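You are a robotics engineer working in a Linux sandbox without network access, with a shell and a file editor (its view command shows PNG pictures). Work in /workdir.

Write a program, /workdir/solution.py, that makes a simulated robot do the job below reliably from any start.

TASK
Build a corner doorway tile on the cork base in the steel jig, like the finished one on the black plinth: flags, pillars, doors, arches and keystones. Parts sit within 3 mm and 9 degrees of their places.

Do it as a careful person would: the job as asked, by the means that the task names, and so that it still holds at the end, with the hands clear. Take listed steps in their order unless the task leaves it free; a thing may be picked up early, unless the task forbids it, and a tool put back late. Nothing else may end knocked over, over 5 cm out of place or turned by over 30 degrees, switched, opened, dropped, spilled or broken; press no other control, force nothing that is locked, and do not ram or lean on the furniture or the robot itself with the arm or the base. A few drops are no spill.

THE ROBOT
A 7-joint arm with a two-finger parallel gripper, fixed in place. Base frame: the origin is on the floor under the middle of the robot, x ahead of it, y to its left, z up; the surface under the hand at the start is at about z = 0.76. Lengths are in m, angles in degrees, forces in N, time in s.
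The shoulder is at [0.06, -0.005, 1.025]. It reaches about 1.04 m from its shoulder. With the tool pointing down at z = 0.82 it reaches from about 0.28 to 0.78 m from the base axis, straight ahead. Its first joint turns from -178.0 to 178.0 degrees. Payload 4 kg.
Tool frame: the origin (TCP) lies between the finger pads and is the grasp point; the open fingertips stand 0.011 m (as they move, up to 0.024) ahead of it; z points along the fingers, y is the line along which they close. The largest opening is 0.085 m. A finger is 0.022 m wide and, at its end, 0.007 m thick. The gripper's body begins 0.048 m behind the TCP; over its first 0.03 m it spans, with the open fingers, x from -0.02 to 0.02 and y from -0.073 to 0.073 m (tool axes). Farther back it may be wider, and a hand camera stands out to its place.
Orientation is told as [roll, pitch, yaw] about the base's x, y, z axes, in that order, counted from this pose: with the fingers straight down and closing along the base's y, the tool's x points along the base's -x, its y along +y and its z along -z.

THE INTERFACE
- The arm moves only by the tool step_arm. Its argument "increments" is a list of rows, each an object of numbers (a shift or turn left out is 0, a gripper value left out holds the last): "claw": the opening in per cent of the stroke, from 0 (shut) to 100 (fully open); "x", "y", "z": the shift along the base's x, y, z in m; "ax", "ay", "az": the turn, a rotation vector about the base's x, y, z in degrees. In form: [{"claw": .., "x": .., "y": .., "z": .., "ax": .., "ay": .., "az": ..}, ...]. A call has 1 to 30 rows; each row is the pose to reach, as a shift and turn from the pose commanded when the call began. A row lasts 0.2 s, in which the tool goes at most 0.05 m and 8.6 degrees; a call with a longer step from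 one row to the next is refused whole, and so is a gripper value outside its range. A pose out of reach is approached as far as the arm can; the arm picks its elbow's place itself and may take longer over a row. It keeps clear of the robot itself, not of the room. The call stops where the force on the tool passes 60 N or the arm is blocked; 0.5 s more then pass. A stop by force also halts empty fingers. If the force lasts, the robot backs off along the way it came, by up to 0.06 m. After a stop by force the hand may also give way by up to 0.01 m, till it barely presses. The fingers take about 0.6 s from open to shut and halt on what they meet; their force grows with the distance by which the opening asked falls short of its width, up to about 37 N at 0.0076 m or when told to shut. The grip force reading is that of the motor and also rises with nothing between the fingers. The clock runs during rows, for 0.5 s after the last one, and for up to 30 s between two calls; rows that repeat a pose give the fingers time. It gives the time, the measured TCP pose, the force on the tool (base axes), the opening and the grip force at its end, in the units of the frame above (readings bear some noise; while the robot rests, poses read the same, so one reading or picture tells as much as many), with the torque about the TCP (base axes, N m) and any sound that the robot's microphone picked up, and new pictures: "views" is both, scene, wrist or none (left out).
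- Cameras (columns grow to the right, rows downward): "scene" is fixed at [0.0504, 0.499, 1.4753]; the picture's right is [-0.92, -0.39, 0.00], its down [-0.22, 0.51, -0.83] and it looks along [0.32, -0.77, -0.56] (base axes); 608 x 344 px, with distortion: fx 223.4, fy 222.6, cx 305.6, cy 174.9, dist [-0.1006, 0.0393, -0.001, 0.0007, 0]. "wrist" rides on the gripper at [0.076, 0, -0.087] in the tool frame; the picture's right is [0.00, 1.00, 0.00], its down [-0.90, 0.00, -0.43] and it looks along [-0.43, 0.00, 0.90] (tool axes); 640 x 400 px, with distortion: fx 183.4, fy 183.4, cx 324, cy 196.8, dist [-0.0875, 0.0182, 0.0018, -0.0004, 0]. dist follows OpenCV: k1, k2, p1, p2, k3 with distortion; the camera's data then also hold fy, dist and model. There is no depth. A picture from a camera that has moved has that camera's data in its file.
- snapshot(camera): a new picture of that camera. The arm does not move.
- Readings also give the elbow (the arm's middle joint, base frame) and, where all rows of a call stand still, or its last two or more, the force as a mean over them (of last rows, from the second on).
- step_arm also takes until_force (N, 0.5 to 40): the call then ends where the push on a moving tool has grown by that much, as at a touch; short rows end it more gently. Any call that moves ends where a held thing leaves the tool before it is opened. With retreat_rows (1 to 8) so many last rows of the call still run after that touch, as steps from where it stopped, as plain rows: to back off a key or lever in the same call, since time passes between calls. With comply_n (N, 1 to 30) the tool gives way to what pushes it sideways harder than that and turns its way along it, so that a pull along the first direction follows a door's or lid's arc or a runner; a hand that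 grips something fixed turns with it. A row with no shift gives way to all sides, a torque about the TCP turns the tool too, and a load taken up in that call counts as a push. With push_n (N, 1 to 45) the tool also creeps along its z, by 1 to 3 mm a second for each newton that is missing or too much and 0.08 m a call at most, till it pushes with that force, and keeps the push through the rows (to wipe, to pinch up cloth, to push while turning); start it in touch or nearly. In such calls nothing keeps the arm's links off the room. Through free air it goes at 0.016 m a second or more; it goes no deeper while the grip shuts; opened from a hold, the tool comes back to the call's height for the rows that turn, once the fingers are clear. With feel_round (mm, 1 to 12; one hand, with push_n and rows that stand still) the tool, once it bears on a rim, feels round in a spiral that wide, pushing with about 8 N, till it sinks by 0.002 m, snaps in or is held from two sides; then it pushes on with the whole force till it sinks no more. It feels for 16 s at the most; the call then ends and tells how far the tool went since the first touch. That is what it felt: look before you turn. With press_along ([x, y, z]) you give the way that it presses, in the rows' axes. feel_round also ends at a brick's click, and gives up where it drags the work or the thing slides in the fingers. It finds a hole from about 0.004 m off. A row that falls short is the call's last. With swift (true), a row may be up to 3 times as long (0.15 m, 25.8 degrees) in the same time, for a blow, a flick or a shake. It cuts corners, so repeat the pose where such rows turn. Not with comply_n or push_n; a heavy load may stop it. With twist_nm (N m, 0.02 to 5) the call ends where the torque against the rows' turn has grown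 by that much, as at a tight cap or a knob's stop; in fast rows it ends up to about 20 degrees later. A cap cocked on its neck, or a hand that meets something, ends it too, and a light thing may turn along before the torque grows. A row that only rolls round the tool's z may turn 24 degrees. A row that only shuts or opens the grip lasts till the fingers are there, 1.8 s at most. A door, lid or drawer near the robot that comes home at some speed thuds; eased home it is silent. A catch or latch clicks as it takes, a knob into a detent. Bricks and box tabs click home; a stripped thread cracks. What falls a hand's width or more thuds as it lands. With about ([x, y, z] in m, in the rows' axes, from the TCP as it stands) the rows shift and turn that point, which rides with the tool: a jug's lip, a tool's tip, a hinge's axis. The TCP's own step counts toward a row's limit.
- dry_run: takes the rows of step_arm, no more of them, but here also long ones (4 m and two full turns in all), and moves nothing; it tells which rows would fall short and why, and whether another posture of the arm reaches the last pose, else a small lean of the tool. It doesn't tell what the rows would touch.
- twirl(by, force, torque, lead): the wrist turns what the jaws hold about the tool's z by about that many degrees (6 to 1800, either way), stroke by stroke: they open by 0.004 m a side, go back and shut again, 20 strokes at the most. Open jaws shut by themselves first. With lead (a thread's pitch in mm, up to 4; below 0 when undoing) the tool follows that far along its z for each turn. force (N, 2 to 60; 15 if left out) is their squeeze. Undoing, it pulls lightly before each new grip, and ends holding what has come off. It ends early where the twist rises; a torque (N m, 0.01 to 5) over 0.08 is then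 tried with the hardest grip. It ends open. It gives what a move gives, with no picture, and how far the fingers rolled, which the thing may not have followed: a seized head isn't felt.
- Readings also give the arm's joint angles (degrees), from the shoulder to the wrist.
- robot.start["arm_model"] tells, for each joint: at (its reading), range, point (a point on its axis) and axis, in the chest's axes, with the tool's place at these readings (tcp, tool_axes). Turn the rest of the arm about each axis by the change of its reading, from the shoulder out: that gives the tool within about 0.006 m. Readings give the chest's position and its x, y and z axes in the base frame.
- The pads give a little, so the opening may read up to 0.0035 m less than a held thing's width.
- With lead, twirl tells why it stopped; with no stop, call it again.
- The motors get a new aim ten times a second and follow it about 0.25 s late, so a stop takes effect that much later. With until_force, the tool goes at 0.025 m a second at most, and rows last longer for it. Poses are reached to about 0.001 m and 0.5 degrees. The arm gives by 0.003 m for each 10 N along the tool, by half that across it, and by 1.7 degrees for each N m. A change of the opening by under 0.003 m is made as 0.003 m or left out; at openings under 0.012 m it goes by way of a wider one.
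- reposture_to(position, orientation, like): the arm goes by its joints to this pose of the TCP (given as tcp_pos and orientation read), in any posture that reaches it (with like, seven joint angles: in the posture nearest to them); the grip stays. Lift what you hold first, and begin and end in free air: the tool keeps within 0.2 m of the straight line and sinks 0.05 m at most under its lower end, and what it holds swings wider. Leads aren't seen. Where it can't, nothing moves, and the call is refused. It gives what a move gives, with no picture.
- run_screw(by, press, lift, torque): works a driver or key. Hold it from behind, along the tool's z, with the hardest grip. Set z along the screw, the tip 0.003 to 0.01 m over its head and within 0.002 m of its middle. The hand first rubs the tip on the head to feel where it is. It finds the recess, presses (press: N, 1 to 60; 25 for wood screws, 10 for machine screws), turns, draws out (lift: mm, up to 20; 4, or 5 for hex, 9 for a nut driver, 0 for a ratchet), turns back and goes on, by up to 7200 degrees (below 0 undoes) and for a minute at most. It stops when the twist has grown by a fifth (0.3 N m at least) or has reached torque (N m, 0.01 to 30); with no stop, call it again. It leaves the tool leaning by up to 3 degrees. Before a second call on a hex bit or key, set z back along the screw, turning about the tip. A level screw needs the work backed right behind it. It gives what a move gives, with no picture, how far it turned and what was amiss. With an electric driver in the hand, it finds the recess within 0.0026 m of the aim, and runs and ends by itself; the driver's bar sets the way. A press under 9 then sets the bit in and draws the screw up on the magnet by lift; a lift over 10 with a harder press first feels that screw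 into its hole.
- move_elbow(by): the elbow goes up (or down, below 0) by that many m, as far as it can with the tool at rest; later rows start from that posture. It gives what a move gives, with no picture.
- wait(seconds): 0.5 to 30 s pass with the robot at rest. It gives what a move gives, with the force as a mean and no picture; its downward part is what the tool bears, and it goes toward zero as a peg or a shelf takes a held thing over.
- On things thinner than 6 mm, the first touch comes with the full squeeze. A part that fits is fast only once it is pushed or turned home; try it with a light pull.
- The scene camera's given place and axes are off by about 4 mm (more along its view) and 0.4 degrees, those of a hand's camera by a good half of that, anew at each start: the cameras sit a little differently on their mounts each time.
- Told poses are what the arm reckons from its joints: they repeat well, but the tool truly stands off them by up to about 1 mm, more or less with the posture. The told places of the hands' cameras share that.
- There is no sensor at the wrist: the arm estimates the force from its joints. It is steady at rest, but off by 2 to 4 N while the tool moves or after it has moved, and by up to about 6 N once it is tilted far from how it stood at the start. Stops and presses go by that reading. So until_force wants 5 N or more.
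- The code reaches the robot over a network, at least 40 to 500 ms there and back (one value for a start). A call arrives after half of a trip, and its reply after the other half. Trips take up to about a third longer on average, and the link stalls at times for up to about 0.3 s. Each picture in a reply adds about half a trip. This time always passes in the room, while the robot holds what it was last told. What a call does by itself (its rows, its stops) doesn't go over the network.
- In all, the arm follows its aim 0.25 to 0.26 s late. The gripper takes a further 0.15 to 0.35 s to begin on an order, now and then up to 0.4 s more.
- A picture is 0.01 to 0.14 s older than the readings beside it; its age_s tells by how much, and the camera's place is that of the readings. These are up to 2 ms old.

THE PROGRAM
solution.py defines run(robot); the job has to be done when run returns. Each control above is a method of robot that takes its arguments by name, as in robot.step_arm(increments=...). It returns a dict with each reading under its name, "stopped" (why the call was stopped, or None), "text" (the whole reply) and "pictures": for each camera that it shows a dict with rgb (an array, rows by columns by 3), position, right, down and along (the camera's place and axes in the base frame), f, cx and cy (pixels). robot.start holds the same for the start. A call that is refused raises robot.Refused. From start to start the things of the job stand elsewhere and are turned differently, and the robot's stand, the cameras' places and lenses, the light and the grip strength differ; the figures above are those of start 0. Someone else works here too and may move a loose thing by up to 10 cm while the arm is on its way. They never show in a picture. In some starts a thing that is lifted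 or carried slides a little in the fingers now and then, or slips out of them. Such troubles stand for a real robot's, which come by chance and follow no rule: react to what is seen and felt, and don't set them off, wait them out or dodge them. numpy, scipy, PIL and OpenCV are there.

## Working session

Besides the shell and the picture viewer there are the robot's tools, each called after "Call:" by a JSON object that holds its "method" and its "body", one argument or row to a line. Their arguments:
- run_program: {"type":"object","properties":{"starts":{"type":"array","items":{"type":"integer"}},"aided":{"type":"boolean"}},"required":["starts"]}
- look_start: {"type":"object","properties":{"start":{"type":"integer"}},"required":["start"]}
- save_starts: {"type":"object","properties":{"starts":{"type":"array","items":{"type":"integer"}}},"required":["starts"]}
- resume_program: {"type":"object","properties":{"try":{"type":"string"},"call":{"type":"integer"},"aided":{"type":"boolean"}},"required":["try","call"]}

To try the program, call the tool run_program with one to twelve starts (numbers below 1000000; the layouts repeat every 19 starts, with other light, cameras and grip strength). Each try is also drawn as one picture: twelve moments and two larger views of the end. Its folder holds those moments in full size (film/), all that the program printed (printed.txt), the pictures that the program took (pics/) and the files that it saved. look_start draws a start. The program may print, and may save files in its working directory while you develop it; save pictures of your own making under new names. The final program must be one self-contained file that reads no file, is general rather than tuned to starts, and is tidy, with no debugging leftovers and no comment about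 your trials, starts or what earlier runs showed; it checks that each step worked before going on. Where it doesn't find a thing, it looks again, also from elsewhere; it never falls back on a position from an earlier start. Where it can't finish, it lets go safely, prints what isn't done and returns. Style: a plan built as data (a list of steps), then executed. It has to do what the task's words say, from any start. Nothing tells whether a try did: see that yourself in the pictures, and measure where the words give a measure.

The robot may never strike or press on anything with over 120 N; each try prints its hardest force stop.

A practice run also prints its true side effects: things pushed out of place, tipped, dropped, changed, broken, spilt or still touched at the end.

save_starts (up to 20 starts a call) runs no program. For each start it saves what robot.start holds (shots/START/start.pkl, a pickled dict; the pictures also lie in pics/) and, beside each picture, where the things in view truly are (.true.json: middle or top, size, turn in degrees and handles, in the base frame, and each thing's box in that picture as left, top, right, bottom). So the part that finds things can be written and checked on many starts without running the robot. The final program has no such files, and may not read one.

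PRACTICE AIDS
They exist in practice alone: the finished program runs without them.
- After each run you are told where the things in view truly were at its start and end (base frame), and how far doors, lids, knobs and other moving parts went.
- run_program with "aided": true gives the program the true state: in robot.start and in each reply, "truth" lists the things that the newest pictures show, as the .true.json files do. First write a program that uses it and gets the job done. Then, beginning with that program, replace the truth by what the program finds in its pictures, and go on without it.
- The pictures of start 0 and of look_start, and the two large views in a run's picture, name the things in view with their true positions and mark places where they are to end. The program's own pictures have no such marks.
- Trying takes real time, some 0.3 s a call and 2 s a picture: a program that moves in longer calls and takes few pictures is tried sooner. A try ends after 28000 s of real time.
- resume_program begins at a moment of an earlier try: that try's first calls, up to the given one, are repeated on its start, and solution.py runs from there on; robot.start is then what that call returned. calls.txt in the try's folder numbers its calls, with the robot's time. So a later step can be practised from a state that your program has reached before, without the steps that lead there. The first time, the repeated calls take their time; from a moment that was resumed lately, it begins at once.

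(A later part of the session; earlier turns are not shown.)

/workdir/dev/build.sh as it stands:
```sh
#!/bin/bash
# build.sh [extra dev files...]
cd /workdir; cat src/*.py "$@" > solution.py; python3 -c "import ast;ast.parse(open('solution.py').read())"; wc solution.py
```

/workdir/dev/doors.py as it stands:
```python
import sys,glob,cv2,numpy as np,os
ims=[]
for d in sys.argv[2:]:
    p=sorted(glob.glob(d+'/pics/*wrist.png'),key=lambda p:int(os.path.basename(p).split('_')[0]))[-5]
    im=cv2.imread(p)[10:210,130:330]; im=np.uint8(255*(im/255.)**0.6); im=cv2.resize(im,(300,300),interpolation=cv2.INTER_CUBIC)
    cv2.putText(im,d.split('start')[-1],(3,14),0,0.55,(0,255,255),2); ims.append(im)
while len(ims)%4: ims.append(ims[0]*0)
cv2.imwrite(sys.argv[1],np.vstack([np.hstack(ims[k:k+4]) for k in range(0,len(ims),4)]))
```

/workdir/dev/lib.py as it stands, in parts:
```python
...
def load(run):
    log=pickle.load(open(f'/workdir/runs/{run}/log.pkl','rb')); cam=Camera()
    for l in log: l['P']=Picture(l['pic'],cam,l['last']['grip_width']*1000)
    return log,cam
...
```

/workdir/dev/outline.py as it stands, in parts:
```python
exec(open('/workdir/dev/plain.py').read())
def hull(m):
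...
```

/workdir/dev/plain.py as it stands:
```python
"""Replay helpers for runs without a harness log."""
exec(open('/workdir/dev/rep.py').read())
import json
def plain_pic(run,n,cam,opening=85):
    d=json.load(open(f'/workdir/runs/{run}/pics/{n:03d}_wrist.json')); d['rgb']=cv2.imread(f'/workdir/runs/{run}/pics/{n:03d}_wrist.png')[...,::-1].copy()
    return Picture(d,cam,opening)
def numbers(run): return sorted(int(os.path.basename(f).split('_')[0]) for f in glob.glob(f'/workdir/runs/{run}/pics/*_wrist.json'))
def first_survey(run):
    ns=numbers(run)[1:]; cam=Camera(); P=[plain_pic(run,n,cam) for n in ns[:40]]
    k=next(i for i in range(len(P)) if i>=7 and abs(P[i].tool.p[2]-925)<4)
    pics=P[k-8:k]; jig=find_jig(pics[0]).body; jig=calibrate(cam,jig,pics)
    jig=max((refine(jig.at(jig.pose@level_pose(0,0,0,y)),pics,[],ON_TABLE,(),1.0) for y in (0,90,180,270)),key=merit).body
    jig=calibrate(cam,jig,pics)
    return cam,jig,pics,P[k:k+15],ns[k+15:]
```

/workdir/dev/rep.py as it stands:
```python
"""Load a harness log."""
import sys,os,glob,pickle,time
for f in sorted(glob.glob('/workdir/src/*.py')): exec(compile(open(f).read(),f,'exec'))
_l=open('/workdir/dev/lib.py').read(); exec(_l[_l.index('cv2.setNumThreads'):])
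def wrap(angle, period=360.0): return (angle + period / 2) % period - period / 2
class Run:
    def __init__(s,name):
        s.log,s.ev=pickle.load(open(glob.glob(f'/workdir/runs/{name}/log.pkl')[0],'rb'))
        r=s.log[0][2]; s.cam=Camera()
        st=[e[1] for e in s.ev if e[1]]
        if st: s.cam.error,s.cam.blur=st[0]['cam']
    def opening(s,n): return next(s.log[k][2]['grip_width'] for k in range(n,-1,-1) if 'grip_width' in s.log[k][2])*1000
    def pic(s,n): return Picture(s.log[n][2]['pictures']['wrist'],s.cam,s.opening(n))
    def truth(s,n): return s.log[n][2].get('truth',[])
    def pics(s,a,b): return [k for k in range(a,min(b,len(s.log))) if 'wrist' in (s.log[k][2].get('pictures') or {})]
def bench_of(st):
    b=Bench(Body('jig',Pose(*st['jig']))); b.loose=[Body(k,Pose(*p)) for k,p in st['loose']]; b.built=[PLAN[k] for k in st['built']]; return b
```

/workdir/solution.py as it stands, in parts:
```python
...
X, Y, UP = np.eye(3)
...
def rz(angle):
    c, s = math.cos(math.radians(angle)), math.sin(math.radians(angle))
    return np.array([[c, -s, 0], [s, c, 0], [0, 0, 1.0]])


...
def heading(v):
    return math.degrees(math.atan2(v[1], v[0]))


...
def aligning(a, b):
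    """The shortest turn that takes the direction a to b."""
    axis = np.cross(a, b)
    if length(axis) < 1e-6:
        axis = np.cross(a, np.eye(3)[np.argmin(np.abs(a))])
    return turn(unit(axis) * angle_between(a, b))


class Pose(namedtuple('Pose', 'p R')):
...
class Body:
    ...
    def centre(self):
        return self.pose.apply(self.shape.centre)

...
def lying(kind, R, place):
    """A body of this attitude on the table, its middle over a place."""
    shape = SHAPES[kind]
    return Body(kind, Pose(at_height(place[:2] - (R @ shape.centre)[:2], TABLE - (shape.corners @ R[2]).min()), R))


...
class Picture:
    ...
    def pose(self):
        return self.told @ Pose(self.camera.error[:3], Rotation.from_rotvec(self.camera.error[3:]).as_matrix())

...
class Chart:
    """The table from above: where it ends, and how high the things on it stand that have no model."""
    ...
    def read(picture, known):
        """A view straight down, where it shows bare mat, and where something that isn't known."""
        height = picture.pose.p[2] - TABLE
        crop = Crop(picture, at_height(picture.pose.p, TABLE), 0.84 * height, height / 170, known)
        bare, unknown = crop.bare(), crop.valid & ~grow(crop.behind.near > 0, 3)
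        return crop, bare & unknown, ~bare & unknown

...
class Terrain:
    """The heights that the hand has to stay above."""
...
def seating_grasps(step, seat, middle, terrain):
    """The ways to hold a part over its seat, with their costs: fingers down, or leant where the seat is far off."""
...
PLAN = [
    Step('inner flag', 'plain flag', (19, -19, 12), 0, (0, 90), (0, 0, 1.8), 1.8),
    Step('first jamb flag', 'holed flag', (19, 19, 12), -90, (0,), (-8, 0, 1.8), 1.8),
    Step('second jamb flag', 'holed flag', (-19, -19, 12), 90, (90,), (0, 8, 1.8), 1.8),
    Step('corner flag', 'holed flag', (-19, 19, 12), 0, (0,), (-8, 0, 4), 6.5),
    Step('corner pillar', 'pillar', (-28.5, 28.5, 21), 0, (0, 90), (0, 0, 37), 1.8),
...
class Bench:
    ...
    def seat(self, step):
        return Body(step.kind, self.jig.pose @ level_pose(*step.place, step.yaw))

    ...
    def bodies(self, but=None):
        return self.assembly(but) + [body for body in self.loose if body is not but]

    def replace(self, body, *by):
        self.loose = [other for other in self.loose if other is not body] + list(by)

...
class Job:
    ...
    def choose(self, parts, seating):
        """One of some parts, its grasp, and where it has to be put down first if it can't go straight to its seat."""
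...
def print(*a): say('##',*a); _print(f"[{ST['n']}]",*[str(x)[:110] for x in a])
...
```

```bash
cd /workdir; dev/build.sh; grep -v "jig q" runs/037_start473/diag.txt | cut -c1-210 | tail -50; grep -E "==|hold |PEEK" runs/037_start468/diag.txt | cut -c1-200 | head -30
```

```text
  1868  10876 101310 solution.py
[0 0s] /workdir/runs/037_start473 ['stopped', 'text', 'time_s', 'tcp_pos', 'orientation', 'ft_force', 'torque', 'grip_width', 'gripper_force', 'joint angles', 'elbow', 'chest position', 'chest axes', 'truth', '
[58 114s] survey 103s cpu missing [] built 0 cam [-2.7  2.3  2.4  0.1  0.2  0.1] 0.65 []
[58 114s] == inner flag 0.1s at [195.  15.  34.] r 489 up [0. 0. 1.] slack 7 direct lean 0
[65 130s]   examine q 0.49 moved [-1.4 -0.   0. ] 0.3 truth d [0.2 0.3 0.6] yaw -0.6 tilt 0
[68 134s]   took w 6.0 hold-nominal [-0.4  0.  -0. ]
[80 156s] == inner flag 0.4s at [396. -26.   3.] r 486 up [ 0. -1.  0.] slack 7 turn: close [1. 0. 0.] slants 40 50 -> up [0. 0. 1.] at [390. -30.  29.]
[86 168s]   examine q 0.60 moved [-0.1 -0.1  0. ] 0.2 truth d [ 0.1 -0.4  0.2] yaw 0.3 tilt 90
[89 172s]   took w 44.0 hold-nominal [0.2 0.  0.1]
[91 177s]   hold CHANGED [ 6.6 -2.9] 4.4 to seat [-371.1   10.5   37.5] truth d [-2.4  1.2 -8.3] yaw -0.2 tilt 2
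[95 182s]    PEEK before tilt 3 foot 2.0 [-2.3  1.7 -8.2] w 44.0 [-1.8, -0.4, -2.6]
[98 185s]    PEEK after tilt 90 foot 0.0 [-29.4  16.7 -26.5] w 52.8 [-3.7, 0.8, -2.7]
[106 197s] == inner flag 0.3s at [418. -47.   3.] r 476 up [ 0. -1.  0.] slack 7 turn: close [1. 0. 0.] slants 30 60 -> up [0. 0. 1.] at [390. -30.  29.]
[112 210s]   examine q 0.72 moved [-0.5  0.2  0. ] 0.2 truth d [-0.7 -0.1  0.2] yaw 0.2 tilt 90
[117 217s]   took w 44.0 hold-nominal [0.1 0.  0.1]
[119 221s]   hold same [-0.  0.] 0.0 to seat [-370.4   10.7   32.6] truth d [ 0.  -1.   0.6] yaw -0.4 tilt 0
[123 225s]    PEEK before tilt 0 foot 2.0 [ 0.3 -1.1  1.1] w 44.0 [-1.2, -0.5, -1.7]
[126 229s]    PEEK after tilt 0 foot 0.0 [ 0.6 -1.3  0.5] w 52.0 [-1.2, -0.6, -1.8]
[126 229s] == inner flag 0.1s at [390. -30.  29.] r 480 up [0. 0. 1.] slack 7 direct lean 0
[133 240s]   examine q 0.54 moved [ 1.4 -0.9  0. ] 0.1 truth d [-0.8 -0.4  0.5] yaw 0.1 tilt 0
[137 246s]   took w 6.0 hold-nominal [-0.3  0.  -0.1]
[149 263s] == inner flag 0.2s at [382. -25.   3.] r 481 up [ 0. -1.  0.] slack 7 turn: close [1. 0. 0.] slants 40 50 -> up [0. 0. 1.] at [390. -30.  29.]
[155 274s]   examine q 0.71 moved [-0.5 -0.2  0. ] 0.1 truth d [-0.1 -0.3  0.2] yaw 179.9 tilt 90
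[158 278s]   took w 44.0 hold-nominal [0.6 0.  0.2]
[160 283s]   hold CHANGED [ 1.  -0.8] 0.1 to seat [-371.4   10.6   32.6] truth d [ 1.   0.1 -2.4] yaw -179.6 tilt 1
[164 288s]    PEEK before tilt 1 foot 2.0 [ 0.5 -0.3 -2.2] w 44.0 [3.4, -1.0, 1.4]
[167 291s]    PEEK after tilt 0 foot 0.0 [0.6 0.7 0.5] w 52.0 [3.6, 0.4, 1.6]
[167 291s] == inner flag 0.1s at [390. -30.  29.] r 480 up [0. 0. 1.] slack 7 direct lean 0
[173 301s]   examine q 0.54 moved [0.7 0.6 0. ] 0.1 truth d [-0.1  0.1  0.5] yaw -0.1 tilt 0
[176 306s]   took w 6.0 hold-nominal [ 0.5  0.  -0.5]
[188 324s] == inner flag 0.2s at [399. -31.   3.] r 482 up [ 0. -1.  0.] slack 7 turn: close [-1. -0. -0.] slants 60 30 -> up [0. 0. 1.] at [390. -30.  29.]
[194 336s]   examine q 0.75 moved [-1.  -0.4  0. ] 0.1 truth d [0.7 0.2 0.2] yaw -0.1 tilt 90
[197 340s]   took w 44.0 hold-nominal [-0.   0.  -0.2]
[199 346s] ## Stopped: the door is not in the fingers as it should be.
[200 348s] ## Not done: inner flag, first jamb flag, second jamb flag, corner flag, corner pillar, first jamb, second jamb, first door, second door, first arch, second arch, first keystone, second keystone
[49 82s] == inner flag 0.1s at [225.   2.  34.] r 458 up [0. 0. 1.] slack 7 direct lean 0
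[73 156s] == inner flag 0.3s at [345. -77.   3.] r 444 up [ 0. -1.  0.] slack 7 turn: close [1. 0. 0.] slants 0 0 -> up [ 0. -1.  0.] at [382. -84.   3.]
[87 179s]   hold same [ 0. -0.] 0.0 to seat [-302.4 -209.5    0.8] truth d [ 0.5 -0.3  0.4] yaw -0.1 tilt 90
[91 184s]    PEEK before tilt 90 foot 2.0 [ 0.7 -0.6 -0. ] w 43.9 [-0.4, 0.6, -0.2]
[94 187s]    PEEK after tilt 90 foot 0.0 [1.3 0.3 0.2] w 52.0 [-1.3, 1.1, -0.6]
[94 187s] == inner flag 0.3s at [382. -84.   3.] r 462 up [ 0. -1.  0.] slack 7 turn: close [1. 0. 0.] slants 40 50 -> up [0. 0. 1.] at [382. -84.  29.]
[106 210s]   hold CHANGED [ 2.4 -1.4] 1.1 to seat [-303.4 -209.9   33.1] truth d [ 0.5  0.2 -1.9] yaw 0.3 tilt 1
[110 215s]    PEEK before tilt 1 foot 2.0 [ 1.6  0.3 -2.3] w 43.9 [-0.5, -1.4, -0.8]
[113 219s]    PEEK after tilt 0 foot 0.0 [0.3 0.3 0.5] w 52.7 [-1.1, -2.8, -1.3]
[113 219s] == inner flag 0.1s at [382. -84.  29.] r 462 up [0. 0. 1.] slack 7 direct lean 0
[134 258s] == inner flag 1.5s at [372. -85.   3.] r 455 up [ 0. -1.  0.] slack 7 turn: close [1. 0. 0.] slants 30 60 -> up [0. 0. 1.] at [446. -63.  29.]
[148 291s]   hold same [0. 0.] -0.0 to seat [-334.  -269.6   59.7] truth d [ 0.1 -0.1 -0.5] yaw -0.3 tilt 0
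[152 297s]    PEEK before tilt 0 foot 2.0 [ 0.9  0.6 -0.7] w 43.9 [1.0, 0.2, 2.1]
[155 301s]    PEEK after tilt 0 foot 0.0 [1.3 0.3 0.5] w 52.0 [1.0, 3.7, -1.1]
[155 301s] == inner flag 0.1s at [446. -63.  29.] r 521 up [0. 0. 1.] slack 7 direct lean 0
[179 343s] == inner flag 0.3s at [396. -63.   3.] r 487 up [0. 1. 0.] slack 7 turn: close [-1. -0. -0.] slants 30 60 -> up [0. 0. 1.] at [403. -63.  29.]
[193 372s]   hold same [ 0. -0.] 0.0 to seat [-303.  -240.1   32.8] truth d [ 1.1  0.3 -0.6] yaw 0.3 tilt 0
[197 377s]    PEEK before tilt 0 foot 2.0 [ 1.3 -0.1  0. ] w 43.9 [-1.8, -2.2, -0.5]
[200 382s]    PEEK after tilt 0 foot 0.0 [1.3 0.3 0.5] w 52.0 [-0.7, -2.8, -0.8]
[200 382s] == inner flag 0.1s at [403. -63.  29.] r 492 up [0. 0. 1.] slack 7 direct lean 0
[224 423s] == inner flag 0.3s at [411. -68.   3.] r 493 up [0. 1. 0.] slack 7 turn: close [-1. -0. -0.] slants 30 60 -> up [0. 0. 1.] at [403. -63.  29.]
[237 452s]   hold CHANGED [ 2.  -0.6] 1.1 to seat [-303.2 -240.1   32.6] truth d [ 1.4  0.4 -1.4] yaw -179.3 tilt 0
[241 457s]    PEEK before tilt 1 foot 2.0 [ 1.3  1.  -1.6] w 43.9 [-1.2, -2.4, -1.9]
[244 461s]    PEEK after tilt 0 foot 0.0 [0.3 0.3 0.5] w 52.0 [0.2, -2.5, -2.7]
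[244 461s] == inner flag 0.1s at [403. -63.  29.] r 492 up [0. 0. 1.] slack 7 direct lean 0
[268 502s] == inner flag 0.5s at [408. -69.   3.] r 491 up [0. 1. 0.] slack 7 turn: close [-1. -0. -0.] slants 30 60 -> up [0. 0. 1.] at [403. -63.  29.]
[281 533s]   hold same [ 0. -0.] 0.0 to seat [-302.8 -240.4   30.7] truth d [0.9 0.7 0.5] yaw -0.1 tilt 0
[285 539s]    PEEK before tilt 0 foot 2.0 [1.  0.7 0.1] w 43.9 [-1.9, -3.0, -1.5]
[288 543s]    PEEK after tilt 0 foot 0.0 [0.3 1.3 0.5] w 52.0 [-2.2, -2.0, -2.8]
```

```bash
cd /workdir; export OMP_NUM_THREADS=1 OPENBLAS_NUM_THREADS=1; cat > /tmp/loop.py <<'E'
exec(open('/workdir/dev/plain.py').read())
e,bl,jp,clutter,table,unseen,origin,loose=pickle.load(open('/tmp/469.pkl','rb'))
c=Chart.__new__(Chart); c.clutter,c.table,c.unseen,c.origin=clutter,table,unseen,origin
b=Bench(Body('jig',Pose(*jp))); b.chart=c; b.loose=[Body(k,Pose(*p)) for k,p in loose if k in('holder','arch','keystone')]; b.built=PLAN[:8]
job=Job.__new__(Job); job.bench=b; job.failed=[]; job.frame=b.jig.pose; step=PLAN[8]
S=seating_grasps(step,b.seat(step),b.jig.centre,Terrain(c,b.bodies(),4,12))
flat=lying('door',rz(100)@aligning(Y,UP),np.array([-110,-570,0.])); door=flat; b.loose.append(door)
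for k in range(8):
    known,part,g,target=job.choose([door],S)
    print('tilt',round(door.tilt),'->','seat' if target is None else (target.centre.round(),round(heading(target.pose.R[:,0]))))
    if target is None: job.failed.append(part.pose@g.tool); new=flat
    else: new=target
    b.replace(door,new); door=new
E
python3 /tmp/loop.py; dev/build.sh; python3 -c "import runpy;runpy.run_path('solution.py');print('loads')"; grep -c "dev\b\|harness" solution.py
```

```text
tilt 90 -> (array([-110., -586.,  789.]), 80)
tilt 0 -> seat
tilt 90 -> (array([-110., -586.,  789.]), 60)
tilt 0 -> seat
tilt 90 -> (array([-110., -586.,  789.]), 60)
tilt 0 -> seat
tilt 90 -> (array([-110., -586.,  789.]), 100)
tilt 0 -> seat
  1868  10876 101310 solution.py
loads
0
```

Call:
{"method": "run_program", "body": {
  "starts": [481,482,483,484,486,487,489,490,491,492,493,494],
  "aided": false
}}

```text
start 481: the program ran to its end; ended at 1151 s after 576 calls; force stops 0; side effects: none; picture: runs/038_start481/film.png
truly, at the start (base frame, m): holed floor flag middle [0.428, -0.386, 0.764], turned -133.0 degrees; holed floor flag middle [0.215, -0.401, 0.764], turned -167.0 degrees; holed floor flag middle [0.28, -0.391, 0.764], turned -123.0 degrees; plain floor flag middle [0.36, -0.408, 0.764], turned -6.0 degrees; corner pillar middle [0.429, -0.562, 0.798], turned 61.0 degrees; door jamb middle [-0.088, -0.406, 0.788], turned 163.0 degrees; door jamb middle [0.358, -0.499, 0.788], turned 129.0 degrees; plank door middle [0.043, -0.55, 0.795], turned 170.0 degrees; plank door middle [0.05, -0.509, 0.795], turned 170.0 degrees; stone arch middle [0.089, -0.437, 0.774], turned -20.0 degrees; stone arch middle [0.105, -0.389, 0.774], turned -177.0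 degrees; ochre keystone middle [0.49, -0.505, 0.768], turned 172.0 degrees; ochre keystone middle [0.366, -0.351, 0.768], turned 57.0 degrees; slotted parts holder middle [0.046, -0.529, 0.769], turned 170.0 degrees; steel tile jig middle [0.27, -0.525, 0.777], turned 180.0 degrees; rough plaster cast middle [0.25, -0.66, 0.766], turned 180.0 degrees
truly, at the end (base frame, m): holed floor flag middle [0.289, -0.544, 0.776], turned -180.0 degrees; holed floor flag middle [0.289, -0.507, 0.776], turned -90.0 degrees; holed floor flag middle [0.251, -0.544, 0.776], turned 90.0 degrees; plain floor flag middle [0.251, -0.506, 0.776], turned 180.0 degrees; corner pillar middle [0.299, -0.553, 0.819], turned 180.0 degrees; door jamb middle [0.298, -0.496, 0.809], turned 90.0 degrees; door jamb middle [0.242, -0.554, 0.809], turned -179.0 degrees; plank door middle [0.27, -0.553, 0.811], turned 180.0 degrees; stone arch middle [0.262, -0.554, 0.843], turned 180.0 degrees; stone arch middle [0.298, -0.517, 0.843], turned 90.0 degrees; ochre keystone middle [0.298, -0.525, 0.853], turned 90.0 degrees; ochre keystone middle [0.269, -0.554, 0.853], turned 0.0 degrees; steel tile jig middle [0.27, -0.525, 0.777], turned 180.0 degrees; rough plaster cast middle [0.25, -0.66, 0.766], turned 180.0 degrees; slotted parts holder middle [0.047, -0.529, 0.769], turned 171.0 degrees; stirring rod middle [0.175, -0.715, 0.763], turned -90.0 degrees
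first jamb: stopped in row 10: the held thing left the tool; the commanded pose is now the measured one
first jamb: the jamb is not where it was
The tile is built.

start 482: the program ran to its end; ended at 973 s after 529 calls; force stops 0; side effects: none; picture: runs/038_start482/film.png
truly, at the start (base frame, m): holed floor flag middle [0.33, -0.447, 0.764], turned -155.0 degrees; holed floor flag middle [0.327, -0.615, 0.764], turned -3.0 degrees; holed floor flag middle [0.264, -0.406, 0.764], turned -124.0 degrees; plain floor flag middle [0.403, -0.546, 0.764], turned 152.0 degrees; corner pillar middle [-0.047, -0.59, 0.798], turned 131.0 degrees; door jamb middle [0.404, -0.402, 0.788], turned 106.0 degrees; door jamb middle [0.201, -0.408, 0.788], turned -152.0 degrees; plank door middle [-0.027, -0.509, 0.795], turned 155.0 degrees; plank door middle [-0.009, -0.471, 0.795], turned 155.0 degrees; stone arch middle [0.082, -0.444, 0.774], turned -85.0 degrees; stone arch middle [0.072, -0.522, 0.774], turned -138.0 degrees; ochre keystone middle [0.135, -0.425, 0.768], turned 170.0 degrees; ochre keystone middle [0.446, -0.656, 0.768], turned -156.0 degrees; steel tile jig middle [0.22, -0.525, 0.777], turned 180.0 degrees; finished sample tile middle [0.525, -0.505, 0.818], turned 180.0 degrees
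truly, at the end (base frame, m): holed floor flag middle [0.239, -0.507, 0.776], turned -89.0 degrees; holed floor flag middle [0.239, -0.544, 0.776], turned -180.0 degrees; holed floor flag middle [0.201, -0.544, 0.776], turned 90.0 degrees; plain floor flag middle [0.201, -0.506, 0.776], turned 180.0 degrees; corner pillar middle [0.248, -0.554, 0.819], turned 180.0 degrees; door jamb middle [0.249, -0.497, 0.809], turned 90.0 degrees; door jamb middle [0.191, -0.554, 0.809], turned 180.0 degrees; stone arch middle [0.249, -0.517, 0.843], turned 90.0 degrees; stone arch middle [0.212, -0.554, 0.843], turned 180.0 degrees; ochre keystone middle [0.219, -0.554, 0.853], turned 179.0 degrees; ochre keystone middle [0.248, -0.525, 0.853], turned 89.0 degrees; steel tile jig middle [0.22, -0.525, 0.777], turned 180.0 degrees; rough plaster cast middle [0.2, -0.66, 0.766], turned 180.0 degrees; slotted parts holder middle [-0.02, -0.494, 0.769], turned 153.0 degrees; stirring rod middle [0.125, -0.715, 0.763], turned -90.0 degrees; finished sample tile middle [0.525, -0.505, 0.818], turned 180.0 degrees
corner flag: stopped in row 18: the held thing left the tool; the commanded pose is now the measured one
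corner flag: the holed flag is not in the fingers as it should be
second door: stopped in row 5: the held thing left the tool; the commanded pose is now the measured one
The tile is built.

start 483: the program ran to its end; ended at 779 s after 434 calls; force stops 0; side effects: none; picture: runs/038_start483/film.png
truly, at the start (base frame, m): holed floor flag middle [0.611, -0.221, 0.764], turned 152.0 degrees; holed floor flag middle [0.378, -0.452, 0.764], turned -14.0 degrees; holed floor flag middle [0.671, -0.302, 0.764], turned -146.0 degrees; plain floor flag middle [0.52, -0.114, 0.764], turned 92.0 degrees; corner pillar middle [0.218, -0.44, 0.798], turned 53.0 degrees; door jamb middle [0.409, -0.196, 0.788], turned 136.0 degrees; door jamb middle [0.19, -0.396, 0.788], turned 42.0 degrees; plank door middle [0.339, -0.364, 0.795], turned -119.0 degrees; plank door middle [0.302, -0.343, 0.795], turned -119.0 degrees; stone arch middle [0.316, -0.481, 0.774], turned 165.0 degrees; stone arch middle [0.344, -0.233, 0.774], turned -2.0 degrees; ochre keystone middle [0.545, -0.201, 0.768], turned 14.0 degrees; ochre keystone middle [0.409, -0.39, 0.768], turned -164.0 degrees; finished sample tile middle [0.693, -0.092, 0.818], turned -135.0 degrees
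truly, at the end (base frame, m): holed floor flag middle [0.492, -0.349, 0.776], turned 135.0 degrees; holed floor flag middle [0.492, -0.295, 0.776], turned -44.0 degrees; holed floor flag middle [0.519, -0.321, 0.776], turned -135.0 degrees; plain floor flag middle [0.465, -0.322, 0.776], turned -135.0 degrees; corner pillar middle [0.532, -0.322, 0.819], turned -136.0 degrees; door jamb middle [0.491, -0.362, 0.809], turned -135.0 degrees; door jamb middle [0.492, -0.281, 0.809], turned 135.0 degrees; plank door middle [0.513, -0.301, 0.811], turned -45.0 degrees; stone arch middle [0.506, -0.296, 0.843], turned 135.0 degrees; stone arch middle [0.506, -0.348, 0.843], turned -135.0 degrees; ochre keystone middle [0.512, -0.302, 0.853], turned -45.0 degrees; ochre keystone middle [0.512, -0.342, 0.853], turned -135.0 degrees; steel tile jig middle [0.492, -0.322, 0.777], turned -135.0 degrees; slotted parts holder middle [0.319, -0.353, 0.769], turned -118.0 degrees; rough plaster cast middle [0.573, -0.431, 0.766], turned -135.0 degrees; stirring rod middle [0.559, -0.523, 0.763], turned -45.0 degrees
second jamb flag: a loose part has moved
The tile is built.

start 484: the program ran to its end; ended at 720 s after 462 calls; force stops 0; side effects: none; picture: runs/038_start484/film.png
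truly, at the start (base frame, m): holed floor flag middle [0.322, -0.534, 0.764], turned 78.0 degrees; holed floor flag middle [0.322, -0.455, 0.764], turned -52.0 degrees; holed floor flag middle [0.405, -0.497, 0.764], turned -166.0 degrees; plain floor flag middle [0.433, -0.7, 0.764], turned 142.0 degrees; corner pillar middle [-0.132, -0.501, 0.798], turned -55.0 degrees; door jamb middle [0.395, -0.615, 0.788], turned -80.0 degrees; door jamb middle [0.123, -0.492, 0.788], turned 148.0 degrees; plank door middle [-0.02, -0.569, 0.795], turned 176.0 degrees; plank door middle [-0.016, -0.528, 0.795], turned 176.0 degrees; stone arch middle [0.155, -0.423, 0.774], turned 42.0 degrees; stone arch middle [0.037, -0.452, 0.774], turned -126.0 degrees; ochre keystone middle [0.219, -0.467, 0.768], turned 168.0 degrees; ochre keystone middle [0.317, -0.612, 0.768], turned 50.0 degrees; steel tile jig middle [0.22, -0.575, 0.777], turned -180.0 degrees; finished sample tile middle [0.525, -0.555, 0.818], turned -180.0 degrees; slotted parts holder middle [-0.018, -0.549, 0.769], turned 176.0 degrees
truly, at the end (base frame, m): holed floor flag middle [0.201, -0.594, 0.776], turned 90.0 degrees; holed floor flag middle [0.239, -0.556, 0.776], turned -90.0 degrees; holed floor flag middle [0.239, -0.594, 0.776], turned -179.0 degrees; plain floor flag middle [0.201, -0.556, 0.776], turned 180.0 degrees; corner pillar middle [0.248, -0.603, 0.819], turned 179.0 degrees; door jamb middle [0.248, -0.547, 0.809], turned 90.0 degrees; door jamb middle [0.191, -0.603, 0.809], turned -180.0 degrees; plank door middle [0.248, -0.575, 0.811], turned -90.0 degrees; stone arch middle [0.212, -0.603, 0.843], turned 180.0 degrees; stone arch middle [0.248, -0.567, 0.843], turned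 90.0 degrees; ochre keystone middle [0.22, -0.604, 0.853], turned -180.0 degrees; ochre keystone middle [0.248, -0.576, 0.853], turned 90.0 degrees; steel tile jig middle [0.22, -0.575, 0.777], turned -180.0 degrees; rough plaster cast middle [0.2, -0.71, 0.766], turned -180.0 degrees; slotted parts holder middle [-0.018, -0.548, 0.769], turned 175.0 degrees; stirring rod middle [0.125, -0.765, 0.763], turned -90.0 degrees
The tile is built.

start 486: the program ran to its end; ended at 1246 s after 669 calls; force stops 0; side effects: none; picture: runs/038_start486/film.png
truly, at the start (base frame, m): holed floor flag middle [0.481, -0.187, 0.764], turned 14.0 degrees; holed floor flag middle [0.421, -0.282, 0.764], turned 116.0 degrees; holed floor flag middle [0.646, -0.299, 0.764], turned 0.0 degrees; plain floor flag middle [0.754, -0.248, 0.764], turned 33.0 degrees; corner pillar middle [0.72, -0.305, 0.798], turned -113.0 degrees; door jamb middle [0.384, -0.412, 0.788], turned -25.0 degrees; door jamb middle [0.28, -0.45, 0.788], turned -139.0 degrees; plank door middle [0.39, -0.543, 0.795], turned -162.0 degrees; plank door middle [0.377, -0.503, 0.795], turned -162.0 degrees; stone arch middle [0.256, -0.63, 0.774], turned 122.0 degrees; stone arch middle [0.218, -0.499, 0.774], turned -94.0 degrees; ochre keystone middle [0.323, -0.387, 0.768], turned 41.0 degrees; ochre keystone middle [0.443, -0.224, 0.768], turned 146.0 degrees; steel tile jig middle [0.527, -0.357, 0.777], turned -135.0 degrees; finished sample tile middle [0.728, -0.127, 0.818], turned -135.0 degrees
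truly, at the end (base frame, m): holed floor flag middle [0.527, -0.33, 0.776], turned -44.0 degrees; holed floor flag middle [0.527, -0.384, 0.776], turned 135.0 degrees; holed floor flag middle [0.554, -0.357, 0.776], turned -135.0 degrees; plain floor flag middle [0.5, -0.357, 0.776], turned -135.0 degrees; corner pillar middle [0.567, -0.357, 0.819], turned -136.0 degrees; door jamb middle [0.527, -0.397, 0.809], turned -136.0 degrees; door jamb middle [0.527, -0.317, 0.809], turned 135.0 degrees; plank door middle [0.547, -0.337, 0.811], turned 135.0 degrees; stone arch middle [0.542, -0.331, 0.843], turned 134.0 degrees; stone arch middle [0.541, -0.383, 0.843], turned -136.0 degrees; ochre keystone middle [0.547, -0.338, 0.853], turned 135.0 degrees; ochre keystone middle [0.547, -0.378, 0.853], turned -136.0 degrees; steel tile jig middle [0.527, -0.357, 0.777], turned -135.0 degrees; rough plaster cast middle [0.608, -0.467, 0.766], turned -135.0 degrees; slotted parts holder middle [0.383, -0.522, 0.769], turned -162.0 degrees; stirring rod middle [0.594, -0.558, 0.763], turned -45.0 degrees
inner flag: stopped in row 1: the held thing left the tool; the commanded pose is now the measured one
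corner flag: stopped in row 14: the held thing left the tool; the commanded pose is now the measured one
first keystone: stopped in row 15: the held thing left the tool; the commanded pose is now the measured one
The tile is built.

start 487: the program ran to its end; ended at 859 s after 513 calls; force stops 0; side effects: none; picture: runs/038_start487/film.png
truly, at the start (base frame, m): holed floor flag middle [0.215, -0.271, 0.764], turned 155.0 degrees; holed floor flag middle [0.306, -0.188, 0.764], turned -94.0 degrees; holed floor flag middle [0.428, -0.081, 0.764], turned -9.0 degrees; plain floor flag middle [0.546, -0.229, 0.764], turned -3.0 degrees; corner pillar middle [0.271, -0.252, 0.798], turned 149.0 degrees; door jamb middle [0.2, -0.463, 0.788], turned -70.0 degrees; door jamb middle [0.397, -0.143, 0.788], turned 75.0 degrees; plank door middle [0.262, -0.411, 0.795], turned -147.0 degrees; plank door middle [0.239, -0.376, 0.795], turned -147.0 degrees; stone arch middle [0.322, -0.345, 0.774], turned 170.0 degrees; stone arch middle [0.474, -0.029, 0.774], turned 137.0 degrees; ochre keystone middle [0.548, -0.12, 0.768], turned -64.0 degrees; ochre keystone middle [0.63, -0.17, 0.768], turned -41.0 degrees; finished sample tile middle [0.622, -0.021, 0.818], turned -135.0 degrees
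truly, at the end (base frame, m): holed floor flag middle [0.448, -0.251, 0.776], turned -136.0 degrees; holed floor flag middle [0.421, -0.278, 0.776], turned 135.0 degrees; holed floor flag middle [0.421, -0.224, 0.776], turned -45.0 degrees; plain floor flag middle [0.394, -0.251, 0.776], turned -135.0 degrees; corner pillar middle [0.462, -0.251, 0.819], turned -135.0 degrees; door jamb middle [0.421, -0.211, 0.809], turned 135.0 degrees; door jamb middle [0.421, -0.291, 0.809], turned -136.0 degrees; plank door middle [0.441, -0.231, 0.811], turned -45.0 degrees; stone arch middle [0.436, -0.277, 0.843], turned -135.0 degrees; stone arch middle [0.435, -0.225, 0.843], turned 135.0 degrees; ochre keystone middle [0.441, -0.271, 0.853], turned -135.0 degrees; ochre keystone middle [0.441, -0.23, 0.853], turned 135.0 degrees; steel tile jig middle [0.421, -0.251, 0.777], turned -135.0 degrees; rough plaster cast middle [0.502, -0.361, 0.766], turned -135.0 degrees; slotted parts holder middle [0.25, -0.393, 0.769], turned -147.0 degrees; stirring rod middle [0.488, -0.452, 0.763], turned -45.0 degrees
first keystone: the keystone is not in the fingers as it should be
The tile is built.

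start 489: the program ran to its end; ended at 887 s after 446 calls; force stops 0; side effects: none; picture: runs/038_start489/film.png
truly, at the start (base frame, m): holed floor flag middle [0.44, -0.659, 0.764], turned 74.0 degrees; holed floor flag middle [0.427, -0.448, 0.764], turned 171.0 degrees; holed floor flag middle [0.349, -0.413, 0.764], turned 56.0 degrees; plain floor flag middle [0.346, -0.511, 0.764], turned -7.0 degrees; corner pillar middle [0.321, -0.594, 0.798], turned -81.0 degrees; door jamb middle [0.201, -0.361, 0.788], turned -36.0 degrees; door jamb middle [0.178, -0.411, 0.788], turned -3.0 degrees; plank door middle [-0.044, -0.543, 0.795], turned -159.0 degrees; plank door middle [-0.058, -0.504, 0.795], turned -159.0 degrees; stone arch middle [0.053, -0.469, 0.774], turned -1.0 degrees; stone arch middle [-0.047, -0.388, 0.774], turned 14.0 degrees; ochre keystone middle [0.231, -0.42, 0.768], turned 24.0 degrees; ochre keystone middle [0.504, -0.404, 0.768], turned 86.0 degrees; finished sample tile middle [0.525, -0.505, 0.818], turned 180.0 degrees; steel tile jig middle [0.22, -0.525, 0.777], turned 180.0 degrees
truly, at the end (base frame, m): holed floor flag middle [0.239, -0.544, 0.776], turned 179.0 degrees; holed floor flag middle [0.239, -0.506, 0.776], turned -90.0 degrees; holed floor flag middle [0.201, -0.544, 0.776], turned 89.0 degrees; plain floor flag middle [0.201, -0.506, 0.776], turned 180.0 degrees; corner pillar middle [0.248, -0.554, 0.819], turned -180.0 degrees; door jamb middle [0.191, -0.554, 0.809], turned -180.0 degrees; door jamb middle [0.248, -0.497, 0.809], turned 90.0 degrees; stone arch middle [0.212, -0.554, 0.843], turned 180.0 degrees; stone arch middle [0.248, -0.517, 0.843], turned 90.0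 degrees; ochre keystone middle [0.248, -0.526, 0.853], turned 90.0 degrees; ochre keystone middle [0.219, -0.554, 0.853], turned 0.0 degrees; steel tile jig middle [0.22, -0.525, 0.777], turned -180.0 degrees; rough plaster cast middle [0.2, -0.66, 0.766], turned 180.0 degrees; slotted parts holder middle [-0.051, -0.523, 0.769], turned -159.0 degrees; stirring rod middle [0.125, -0.715, 0.763], turned -90.0 degrees; finished sample tile middle [0.525, -0.505, 0.818], turned 180.0 degrees
The tile is built.

start 490: the program ran to its end; ended at 770 s after 427 calls; force stops 0; side effects: none; picture: runs/038_start490/film.png
truly, at the start (base frame, m): holed floor flag middle [0.505, -0.21, 0.764], turned 98.0 degrees; holed floor flag middle [0.419, -0.297, 0.764], turned 66.0 degrees; holed floor flag middle [0.715, -0.256, 0.764], turned -35.0 degrees; plain floor flag middle [0.557, -0.113, 0.764], turned -15.0 degrees; corner pillar middle [0.582, -0.254, 0.798], turned -73.0 degrees; door jamb middle [0.605, -0.217, 0.788], turned 49.0 degrees; door jamb middle [0.356, -0.363, 0.788], turned 6.0 degrees; plank door middle [0.329, -0.511, 0.795], turned -116.0 degrees; plank door middle [0.291, -0.492, 0.795], turned -116.0 degrees; stone arch middle [0.33, -0.415, 0.774], turned -40.0 degrees; stone arch middle [0.434, -0.503, 0.774], turned 27.0 degrees; ochre keystone middle [0.463, -0.441, 0.768], turned -77.0 degrees; ochre keystone middle [0.666, -0.288, 0.768], turned -135.0 degrees; steel tile jig middle [0.527, -0.357, 0.777], turned -135.0 degrees; finished sample tile middle [0.728, -0.127, 0.818], turned -135.0 degrees
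truly, at the end (base frame, m): holed floor flag middle [0.527, -0.33, 0.776], turned -45.0 degrees; holed floor flag middle [0.527, -0.384, 0.776], turned 135.0 degrees; holed floor flag middle [0.554, -0.357, 0.776], turned -135.0 degrees; plain floor flag middle [0.5, -0.357, 0.776], turned -135.0 degrees; corner pillar middle [0.567, -0.357, 0.819], turned -135.0 degrees; door jamb middle [0.527, -0.397, 0.809], turned -135.0 degrees; door jamb middle [0.527, -0.316, 0.809], turned 135.0 degrees; plank door middle [0.547, -0.377, 0.811], turned -135.0 degrees; plank door middle [0.547, -0.336, 0.811], turned -45.0 degrees; stone arch middle [0.542, -0.331, 0.843], turned 135.0 degrees; stone arch middle [0.541, -0.383, 0.843], turned -135.0 degrees; ochre keystone middle [0.548, -0.337, 0.853], turned -45.0 degrees; ochre keystone middle [0.548, -0.377, 0.853], turned -135.0 degrees; steel tile jig middle [0.527, -0.357, 0.777], turned -135.0 degrees; rough plaster cast middle [0.608, -0.467, 0.766], turned -135.0 degrees; slotted parts holder middle [0.309, -0.501, 0.769], turned -116.0 degrees
The tile is built.

start 491: the program ran to its end; ended at 1455 s after 880 calls; force stops 0; side effects: none; picture: runs/038_start491/film.png
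truly, at the start (base frame, m): holed floor flag middle [0.236, -0.418, 0.764], turned -4.0 degrees; holed floor flag middle [0.377, -0.661, 0.764], turned -118.0 degrees; holed floor flag middle [0.471, -0.657, 0.764], turned 69.0 degrees; plain floor flag middle [0.394, -0.417, 0.764], turned -26.0 degrees; corner pillar middle [0.126, -0.469, 0.798], turned -109.0 degrees; door jamb middle [-0.115, -0.44, 0.788], turned 53.0 degrees; door jamb middle [0.076, -0.649, 0.788], turned -40.0 degrees; plank door middle [-0.058, -0.581, 0.795], turned -170.0 degrees; plank door middle [-0.065, -0.54, 0.795], turned -170.0 degrees; stone arch middle [0.341, -0.483, 0.774], turned -148.0 degrees; stone arch middle [0.056, -0.466, 0.774], turned -144.0 degrees; ochre keystone middle [0.42, -0.604, 0.768], turned 122.0 degrees; ochre keystone middle [0.467, -0.41, 0.768], turned 8.0 degrees; steel tile jig middle [0.22, -0.575, 0.777], turned 180.0 degrees; finished sample tile middle [0.525, -0.555, 0.818], turned 180.0 degrees
truly, at the end (base frame, m): holed floor flag middle [0.201, -0.594, 0.776], turned 90.0 degrees; holed floor flag middle [0.239, -0.557, 0.776], turned -90.0 degrees; holed floor flag middle [0.239, -0.595, 0.776], turned -178.0 degrees; plain floor flag middle [0.201, -0.556, 0.776], turned -180.0 degrees; corner pillar middle [0.248, -0.604, 0.819], turned 179.0 degrees; door jamb middle [0.248, -0.547, 0.809], turned 93.0 degrees; door jamb middle [0.192, -0.603, 0.809], turned 180.0 degrees; plank door middle [0.249, -0.575, 0.811], turned -90.0 degrees; stone arch middle [0.212, -0.604, 0.843], turned 180.0 degrees; stone arch middle [0.248, -0.567, 0.843], turned 90.0 degrees; ochre keystone middle [0.249, -0.575, 0.853], turned 91.0 degrees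; ochre keystone middle [0.22, -0.604, 0.853], turned 0.0 degrees; steel tile jig middle [0.22, -0.575, 0.777], turned 180.0 degrees; rough plaster cast middle [0.2, -0.71, 0.766], turned 180.0 degrees; stirring rod middle [0.125, -0.765, 0.763], turned -90.0 degrees; slotted parts holder middle [-0.061, -0.56, 0.769], turned -170.0 degrees
first door: stopped in row 7: the held thing left the tool; the commanded pose is now the measured one
second door: the door is not where it was
second door: the door is not where it was
second door: stopped in row 25: the held thing left the tool; the commanded pose is now the measured one
second door: the door is not where it was
The tile is built.

start 492: the program ran to its end; ended at 730 s after 400 calls; force stops 0; side effects: none; picture: runs/038_start492/film.png
truly, at the start (base frame, m): holed floor flag middle [0.407, -0.36, 0.764], turned -29.0 degrees; holed floor flag middle [0.443, -0.604, 0.764], turned 70.0 degrees; holed floor flag middle [0.203, -0.34, 0.764], turned 77.0 degrees; plain floor flag middle [0.397, -0.457, 0.764], turned -87.0 degrees; corner pillar middle [0.008, -0.345, 0.798], turned -83.0 degrees; door jamb middle [0.406, -0.294, 0.788], turned 78.0 degrees; door jamb middle [0.423, -0.506, 0.788], turned 46.0 degrees; plank door middle [0.074, -0.489, 0.795], turned -176.0 degrees; plank door middle [0.071, -0.447, 0.795], turned -176.0 degrees; stone arch middle [0.164, -0.428, 0.774], turned -99.0 degrees; stone arch middle [-0.011, -0.41, 0.774], turned 15.0 degrees; ochre keystone middle [0.336, -0.339, 0.768], turned 56.0 degrees; ochre keystone middle [0.468, -0.409, 0.768], turned 29.0 degrees; slotted parts holder middle [0.072, -0.468, 0.769], turned -176.0 degrees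; single doorway tile middle [-0.075, -0.58, 0.789], turned 180.0 degrees; grey floor tile middle [-0.16, -0.58, 0.764], turned -175.0 degrees
truly, at the end (base frame, m): holed floor flag middle [0.289, -0.456, 0.776], turned -91.0 degrees; holed floor flag middle [0.289, -0.494, 0.776], turned 179.0 degrees; holed floor flag middle [0.251, -0.494, 0.776], turned 90.0 degrees; plain floor flag middle [0.251, -0.456, 0.776], turned 180.0 degrees; corner pillar middle [0.299, -0.503, 0.819], turned 178.0 degrees; door jamb middle [0.298, -0.446, 0.809], turned 90.0 degrees; door jamb middle [0.241, -0.503, 0.809], turned -180.0 degrees; plank door middle [0.269, -0.503, 0.811], turned -180.0 degrees; stone arch middle [0.262, -0.503, 0.843], turned -180.0 degrees; stone arch middle [0.299, -0.467, 0.843], turned 90.0 degrees; ochre keystone middle [0.27, -0.503, 0.853], turned 0.0 degrees; ochre keystone middle [0.299, -0.475, 0.853], turned -90.0 degrees; steel tile jig middle [0.27, -0.475, 0.777], turned -180.0 degrees; slotted parts holder middle [0.072, -0.468, 0.769], turned -176.0 degrees; rough plaster cast middle [0.25, -0.61, 0.766], turned 180.0 degrees; stirring rod middle [0.175, -0.665, 0.763], turned -90.0 degrees
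The tile is built.

start 493: the program ran to its end; ended at 819 s after 403 calls; force stops 0; side effects: none; picture: runs/038_start493/film.png
truly, at the start (base frame, m): holed floor flag middle [0.672, -0.185, 0.764], turned -41.0 degrees; holed floor flag middle [0.644, -0.072, 0.764], turned 93.0 degrees; holed floor flag middle [0.404, -0.313, 0.764], turned -112.0 degrees; plain floor flag middle [0.786, -0.13, 0.764], turned -62.0 degrees; corner pillar middle [0.326, -0.371, 0.798], turned 21.0 degrees; door jamb middle [0.26, -0.391, 0.788], turned 5.0 degrees; door jamb middle [0.646, -0.251, 0.788], turned -74.0 degrees; plank door middle [0.314, -0.272, 0.795], turned -127.0 degrees; plank door middle [0.28, -0.246, 0.795], turned -127.0 degrees; stone arch middle [0.219, -0.347, 0.774], turned 126.0 degrees; stone arch middle [0.384, -0.4, 0.774], turned 23.0 degrees; ochre keystone middle [0.527, -0.088, 0.768], turned -63.0 degrees; ochre keystone middle [0.584, -0.109, 0.768], turned 41.0 degrees; slotted parts holder middle [0.297, -0.259, 0.769], turned -127.0 degrees; steel tile jig middle [0.527, -0.216, 0.777], turned -135.0 degrees; single doorway tile middle [0.357, -0.534, 0.789], turned -135.0 degrees
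truly, at the end (base frame, m): holed floor flag middle [0.527, -0.243, 0.776], turned 135.0 degrees; holed floor flag middle [0.554, -0.216, 0.776], turned -134.0 degrees; holed floor flag middle [0.527, -0.189, 0.776], turned -45.0 degrees; plain floor flag middle [0.5, -0.216, 0.776], turned -135.0 degrees; corner pillar middle [0.567, -0.216, 0.819], turned -135.0 degrees; door jamb middle [0.527, -0.175, 0.809], turned 135.0 degrees; door jamb middle [0.527, -0.256, 0.809], turned -135.0 degrees; plank door middle [0.547, -0.196, 0.811], turned -45.0 degrees; stone arch middle [0.541, -0.19, 0.843], turned 135.0 degrees; stone arch middle [0.541, -0.241, 0.843], turned -135.0 degrees; ochre keystone middle [0.547, -0.195, 0.853], turned -45.0 degrees; ochre keystone middle [0.547, -0.235, 0.853], turned 45.0 degrees; steel tile jig middle [0.527, -0.216, 0.777], turned -135.0 degrees; slotted parts holder middle [0.297, -0.259, 0.769], turned -126.0 degrees; rough plaster cast middle [0.608, -0.325, 0.766], turned -135.0 degrees; stirring rod middle [0.594, -0.417, 0.763], turned -45.0 degrees
The tile is built.

start 494: the program ran to its end; ended at 684 s after 382 calls; force stops 0; side effects: none; picture: runs/038_start494/film.png
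truly, at the start (base frame, m): holed floor flag middle [0.737, -0.218, 0.764], turned -71.0 degrees; holed floor flag middle [0.372, -0.244, 0.764], turned 50.0 degrees; holed floor flag middle [0.651, -0.204, 0.764], turned -179.0 degrees; plain floor flag middle [0.445, -0.176, 0.764], turned -29.0 degrees; corner pillar middle [0.288, -0.418, 0.798], turned 59.0 degrees; door jamb middle [0.421, -0.369, 0.788], turned -46.0 degrees; door jamb middle [0.315, -0.385, 0.788], turned 18.0 degrees; plank door middle [0.38, -0.479, 0.795], turned -174.0 degrees; plank door middle [0.375, -0.437, 0.795], turned -174.0 degrees; stone arch middle [0.625, -0.089, 0.774], turned 121.0 degrees; stone arch middle [0.259, -0.355, 0.774], turned 82.0 degrees; ochre keystone middle [0.591, -0.175, 0.768], turned -66.0 degrees; ochre keystone middle [0.665, -0.317, 0.768], turned -60.0 degrees; slotted parts holder middle [0.378, -0.458, 0.769], turned -174.0 degrees; single doorway tile middle [0.357, -0.605, 0.789], turned -135.0 degrees; grey floor tile middle [0.297, -0.665, 0.764], turned -130.0 degrees
truly, at the end (base frame, m): holed floor flag middle [0.554, -0.286, 0.776], turned -135.0 degrees; holed floor flag middle [0.526, -0.259, 0.776], turned -45.0 degrees; holed floor flag middle [0.527, -0.313, 0.776], turned 135.0 degrees; plain floor flag middle [0.5, -0.286, 0.776], turned -135.0 degrees; corner pillar middle [0.567, -0.286, 0.819], turned -134.0 degrees; door jamb middle [0.527, -0.327, 0.809], turned -135.0 degrees; door jamb middle [0.527, -0.246, 0.809], turned 135.0 degrees; plank door middle [0.547, -0.266, 0.811], turned 135.0 degrees; stone arch middle [0.542, -0.26, 0.843], turned 135.0 degrees; stone arch middle [0.542, -0.312, 0.843], turned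 -135.0 degrees; ochre keystone middle [0.547, -0.306, 0.853], turned -135.0 degrees; ochre keystone middle [0.547, -0.266, 0.853], turned -45.0 degrees; steel tile jig middle [0.527, -0.286, 0.777], turned -135.0 degrees; rough plaster cast middle [0.608, -0.396, 0.766], turned -135.0 degrees; slotted parts holder middle [0.378, -0.457, 0.769], turned -174.0 degrees; stirring rod middle [0.594, -0.488, 0.763], turned -45.0 degrees
The tile is built.
```

```bash
cd /workdir && cp solution.py data/solution_run038.py && wc -l solution.py && export OMP_NUM_THREADS=1 && python3 dev/doors.py pics/x.png runs/038_start* ; ls runs | tail -20
```

```text
1868 solution.py
036_start480
036_start485
036_start488
036_start507
037_start461
037_start464
037_start468
037_start473
038_start481
038_start482
038_start483
038_start484
038_start486
038_start487
038_start489
038_start490
038_start491
038_start492
038_start493
038_start494
```

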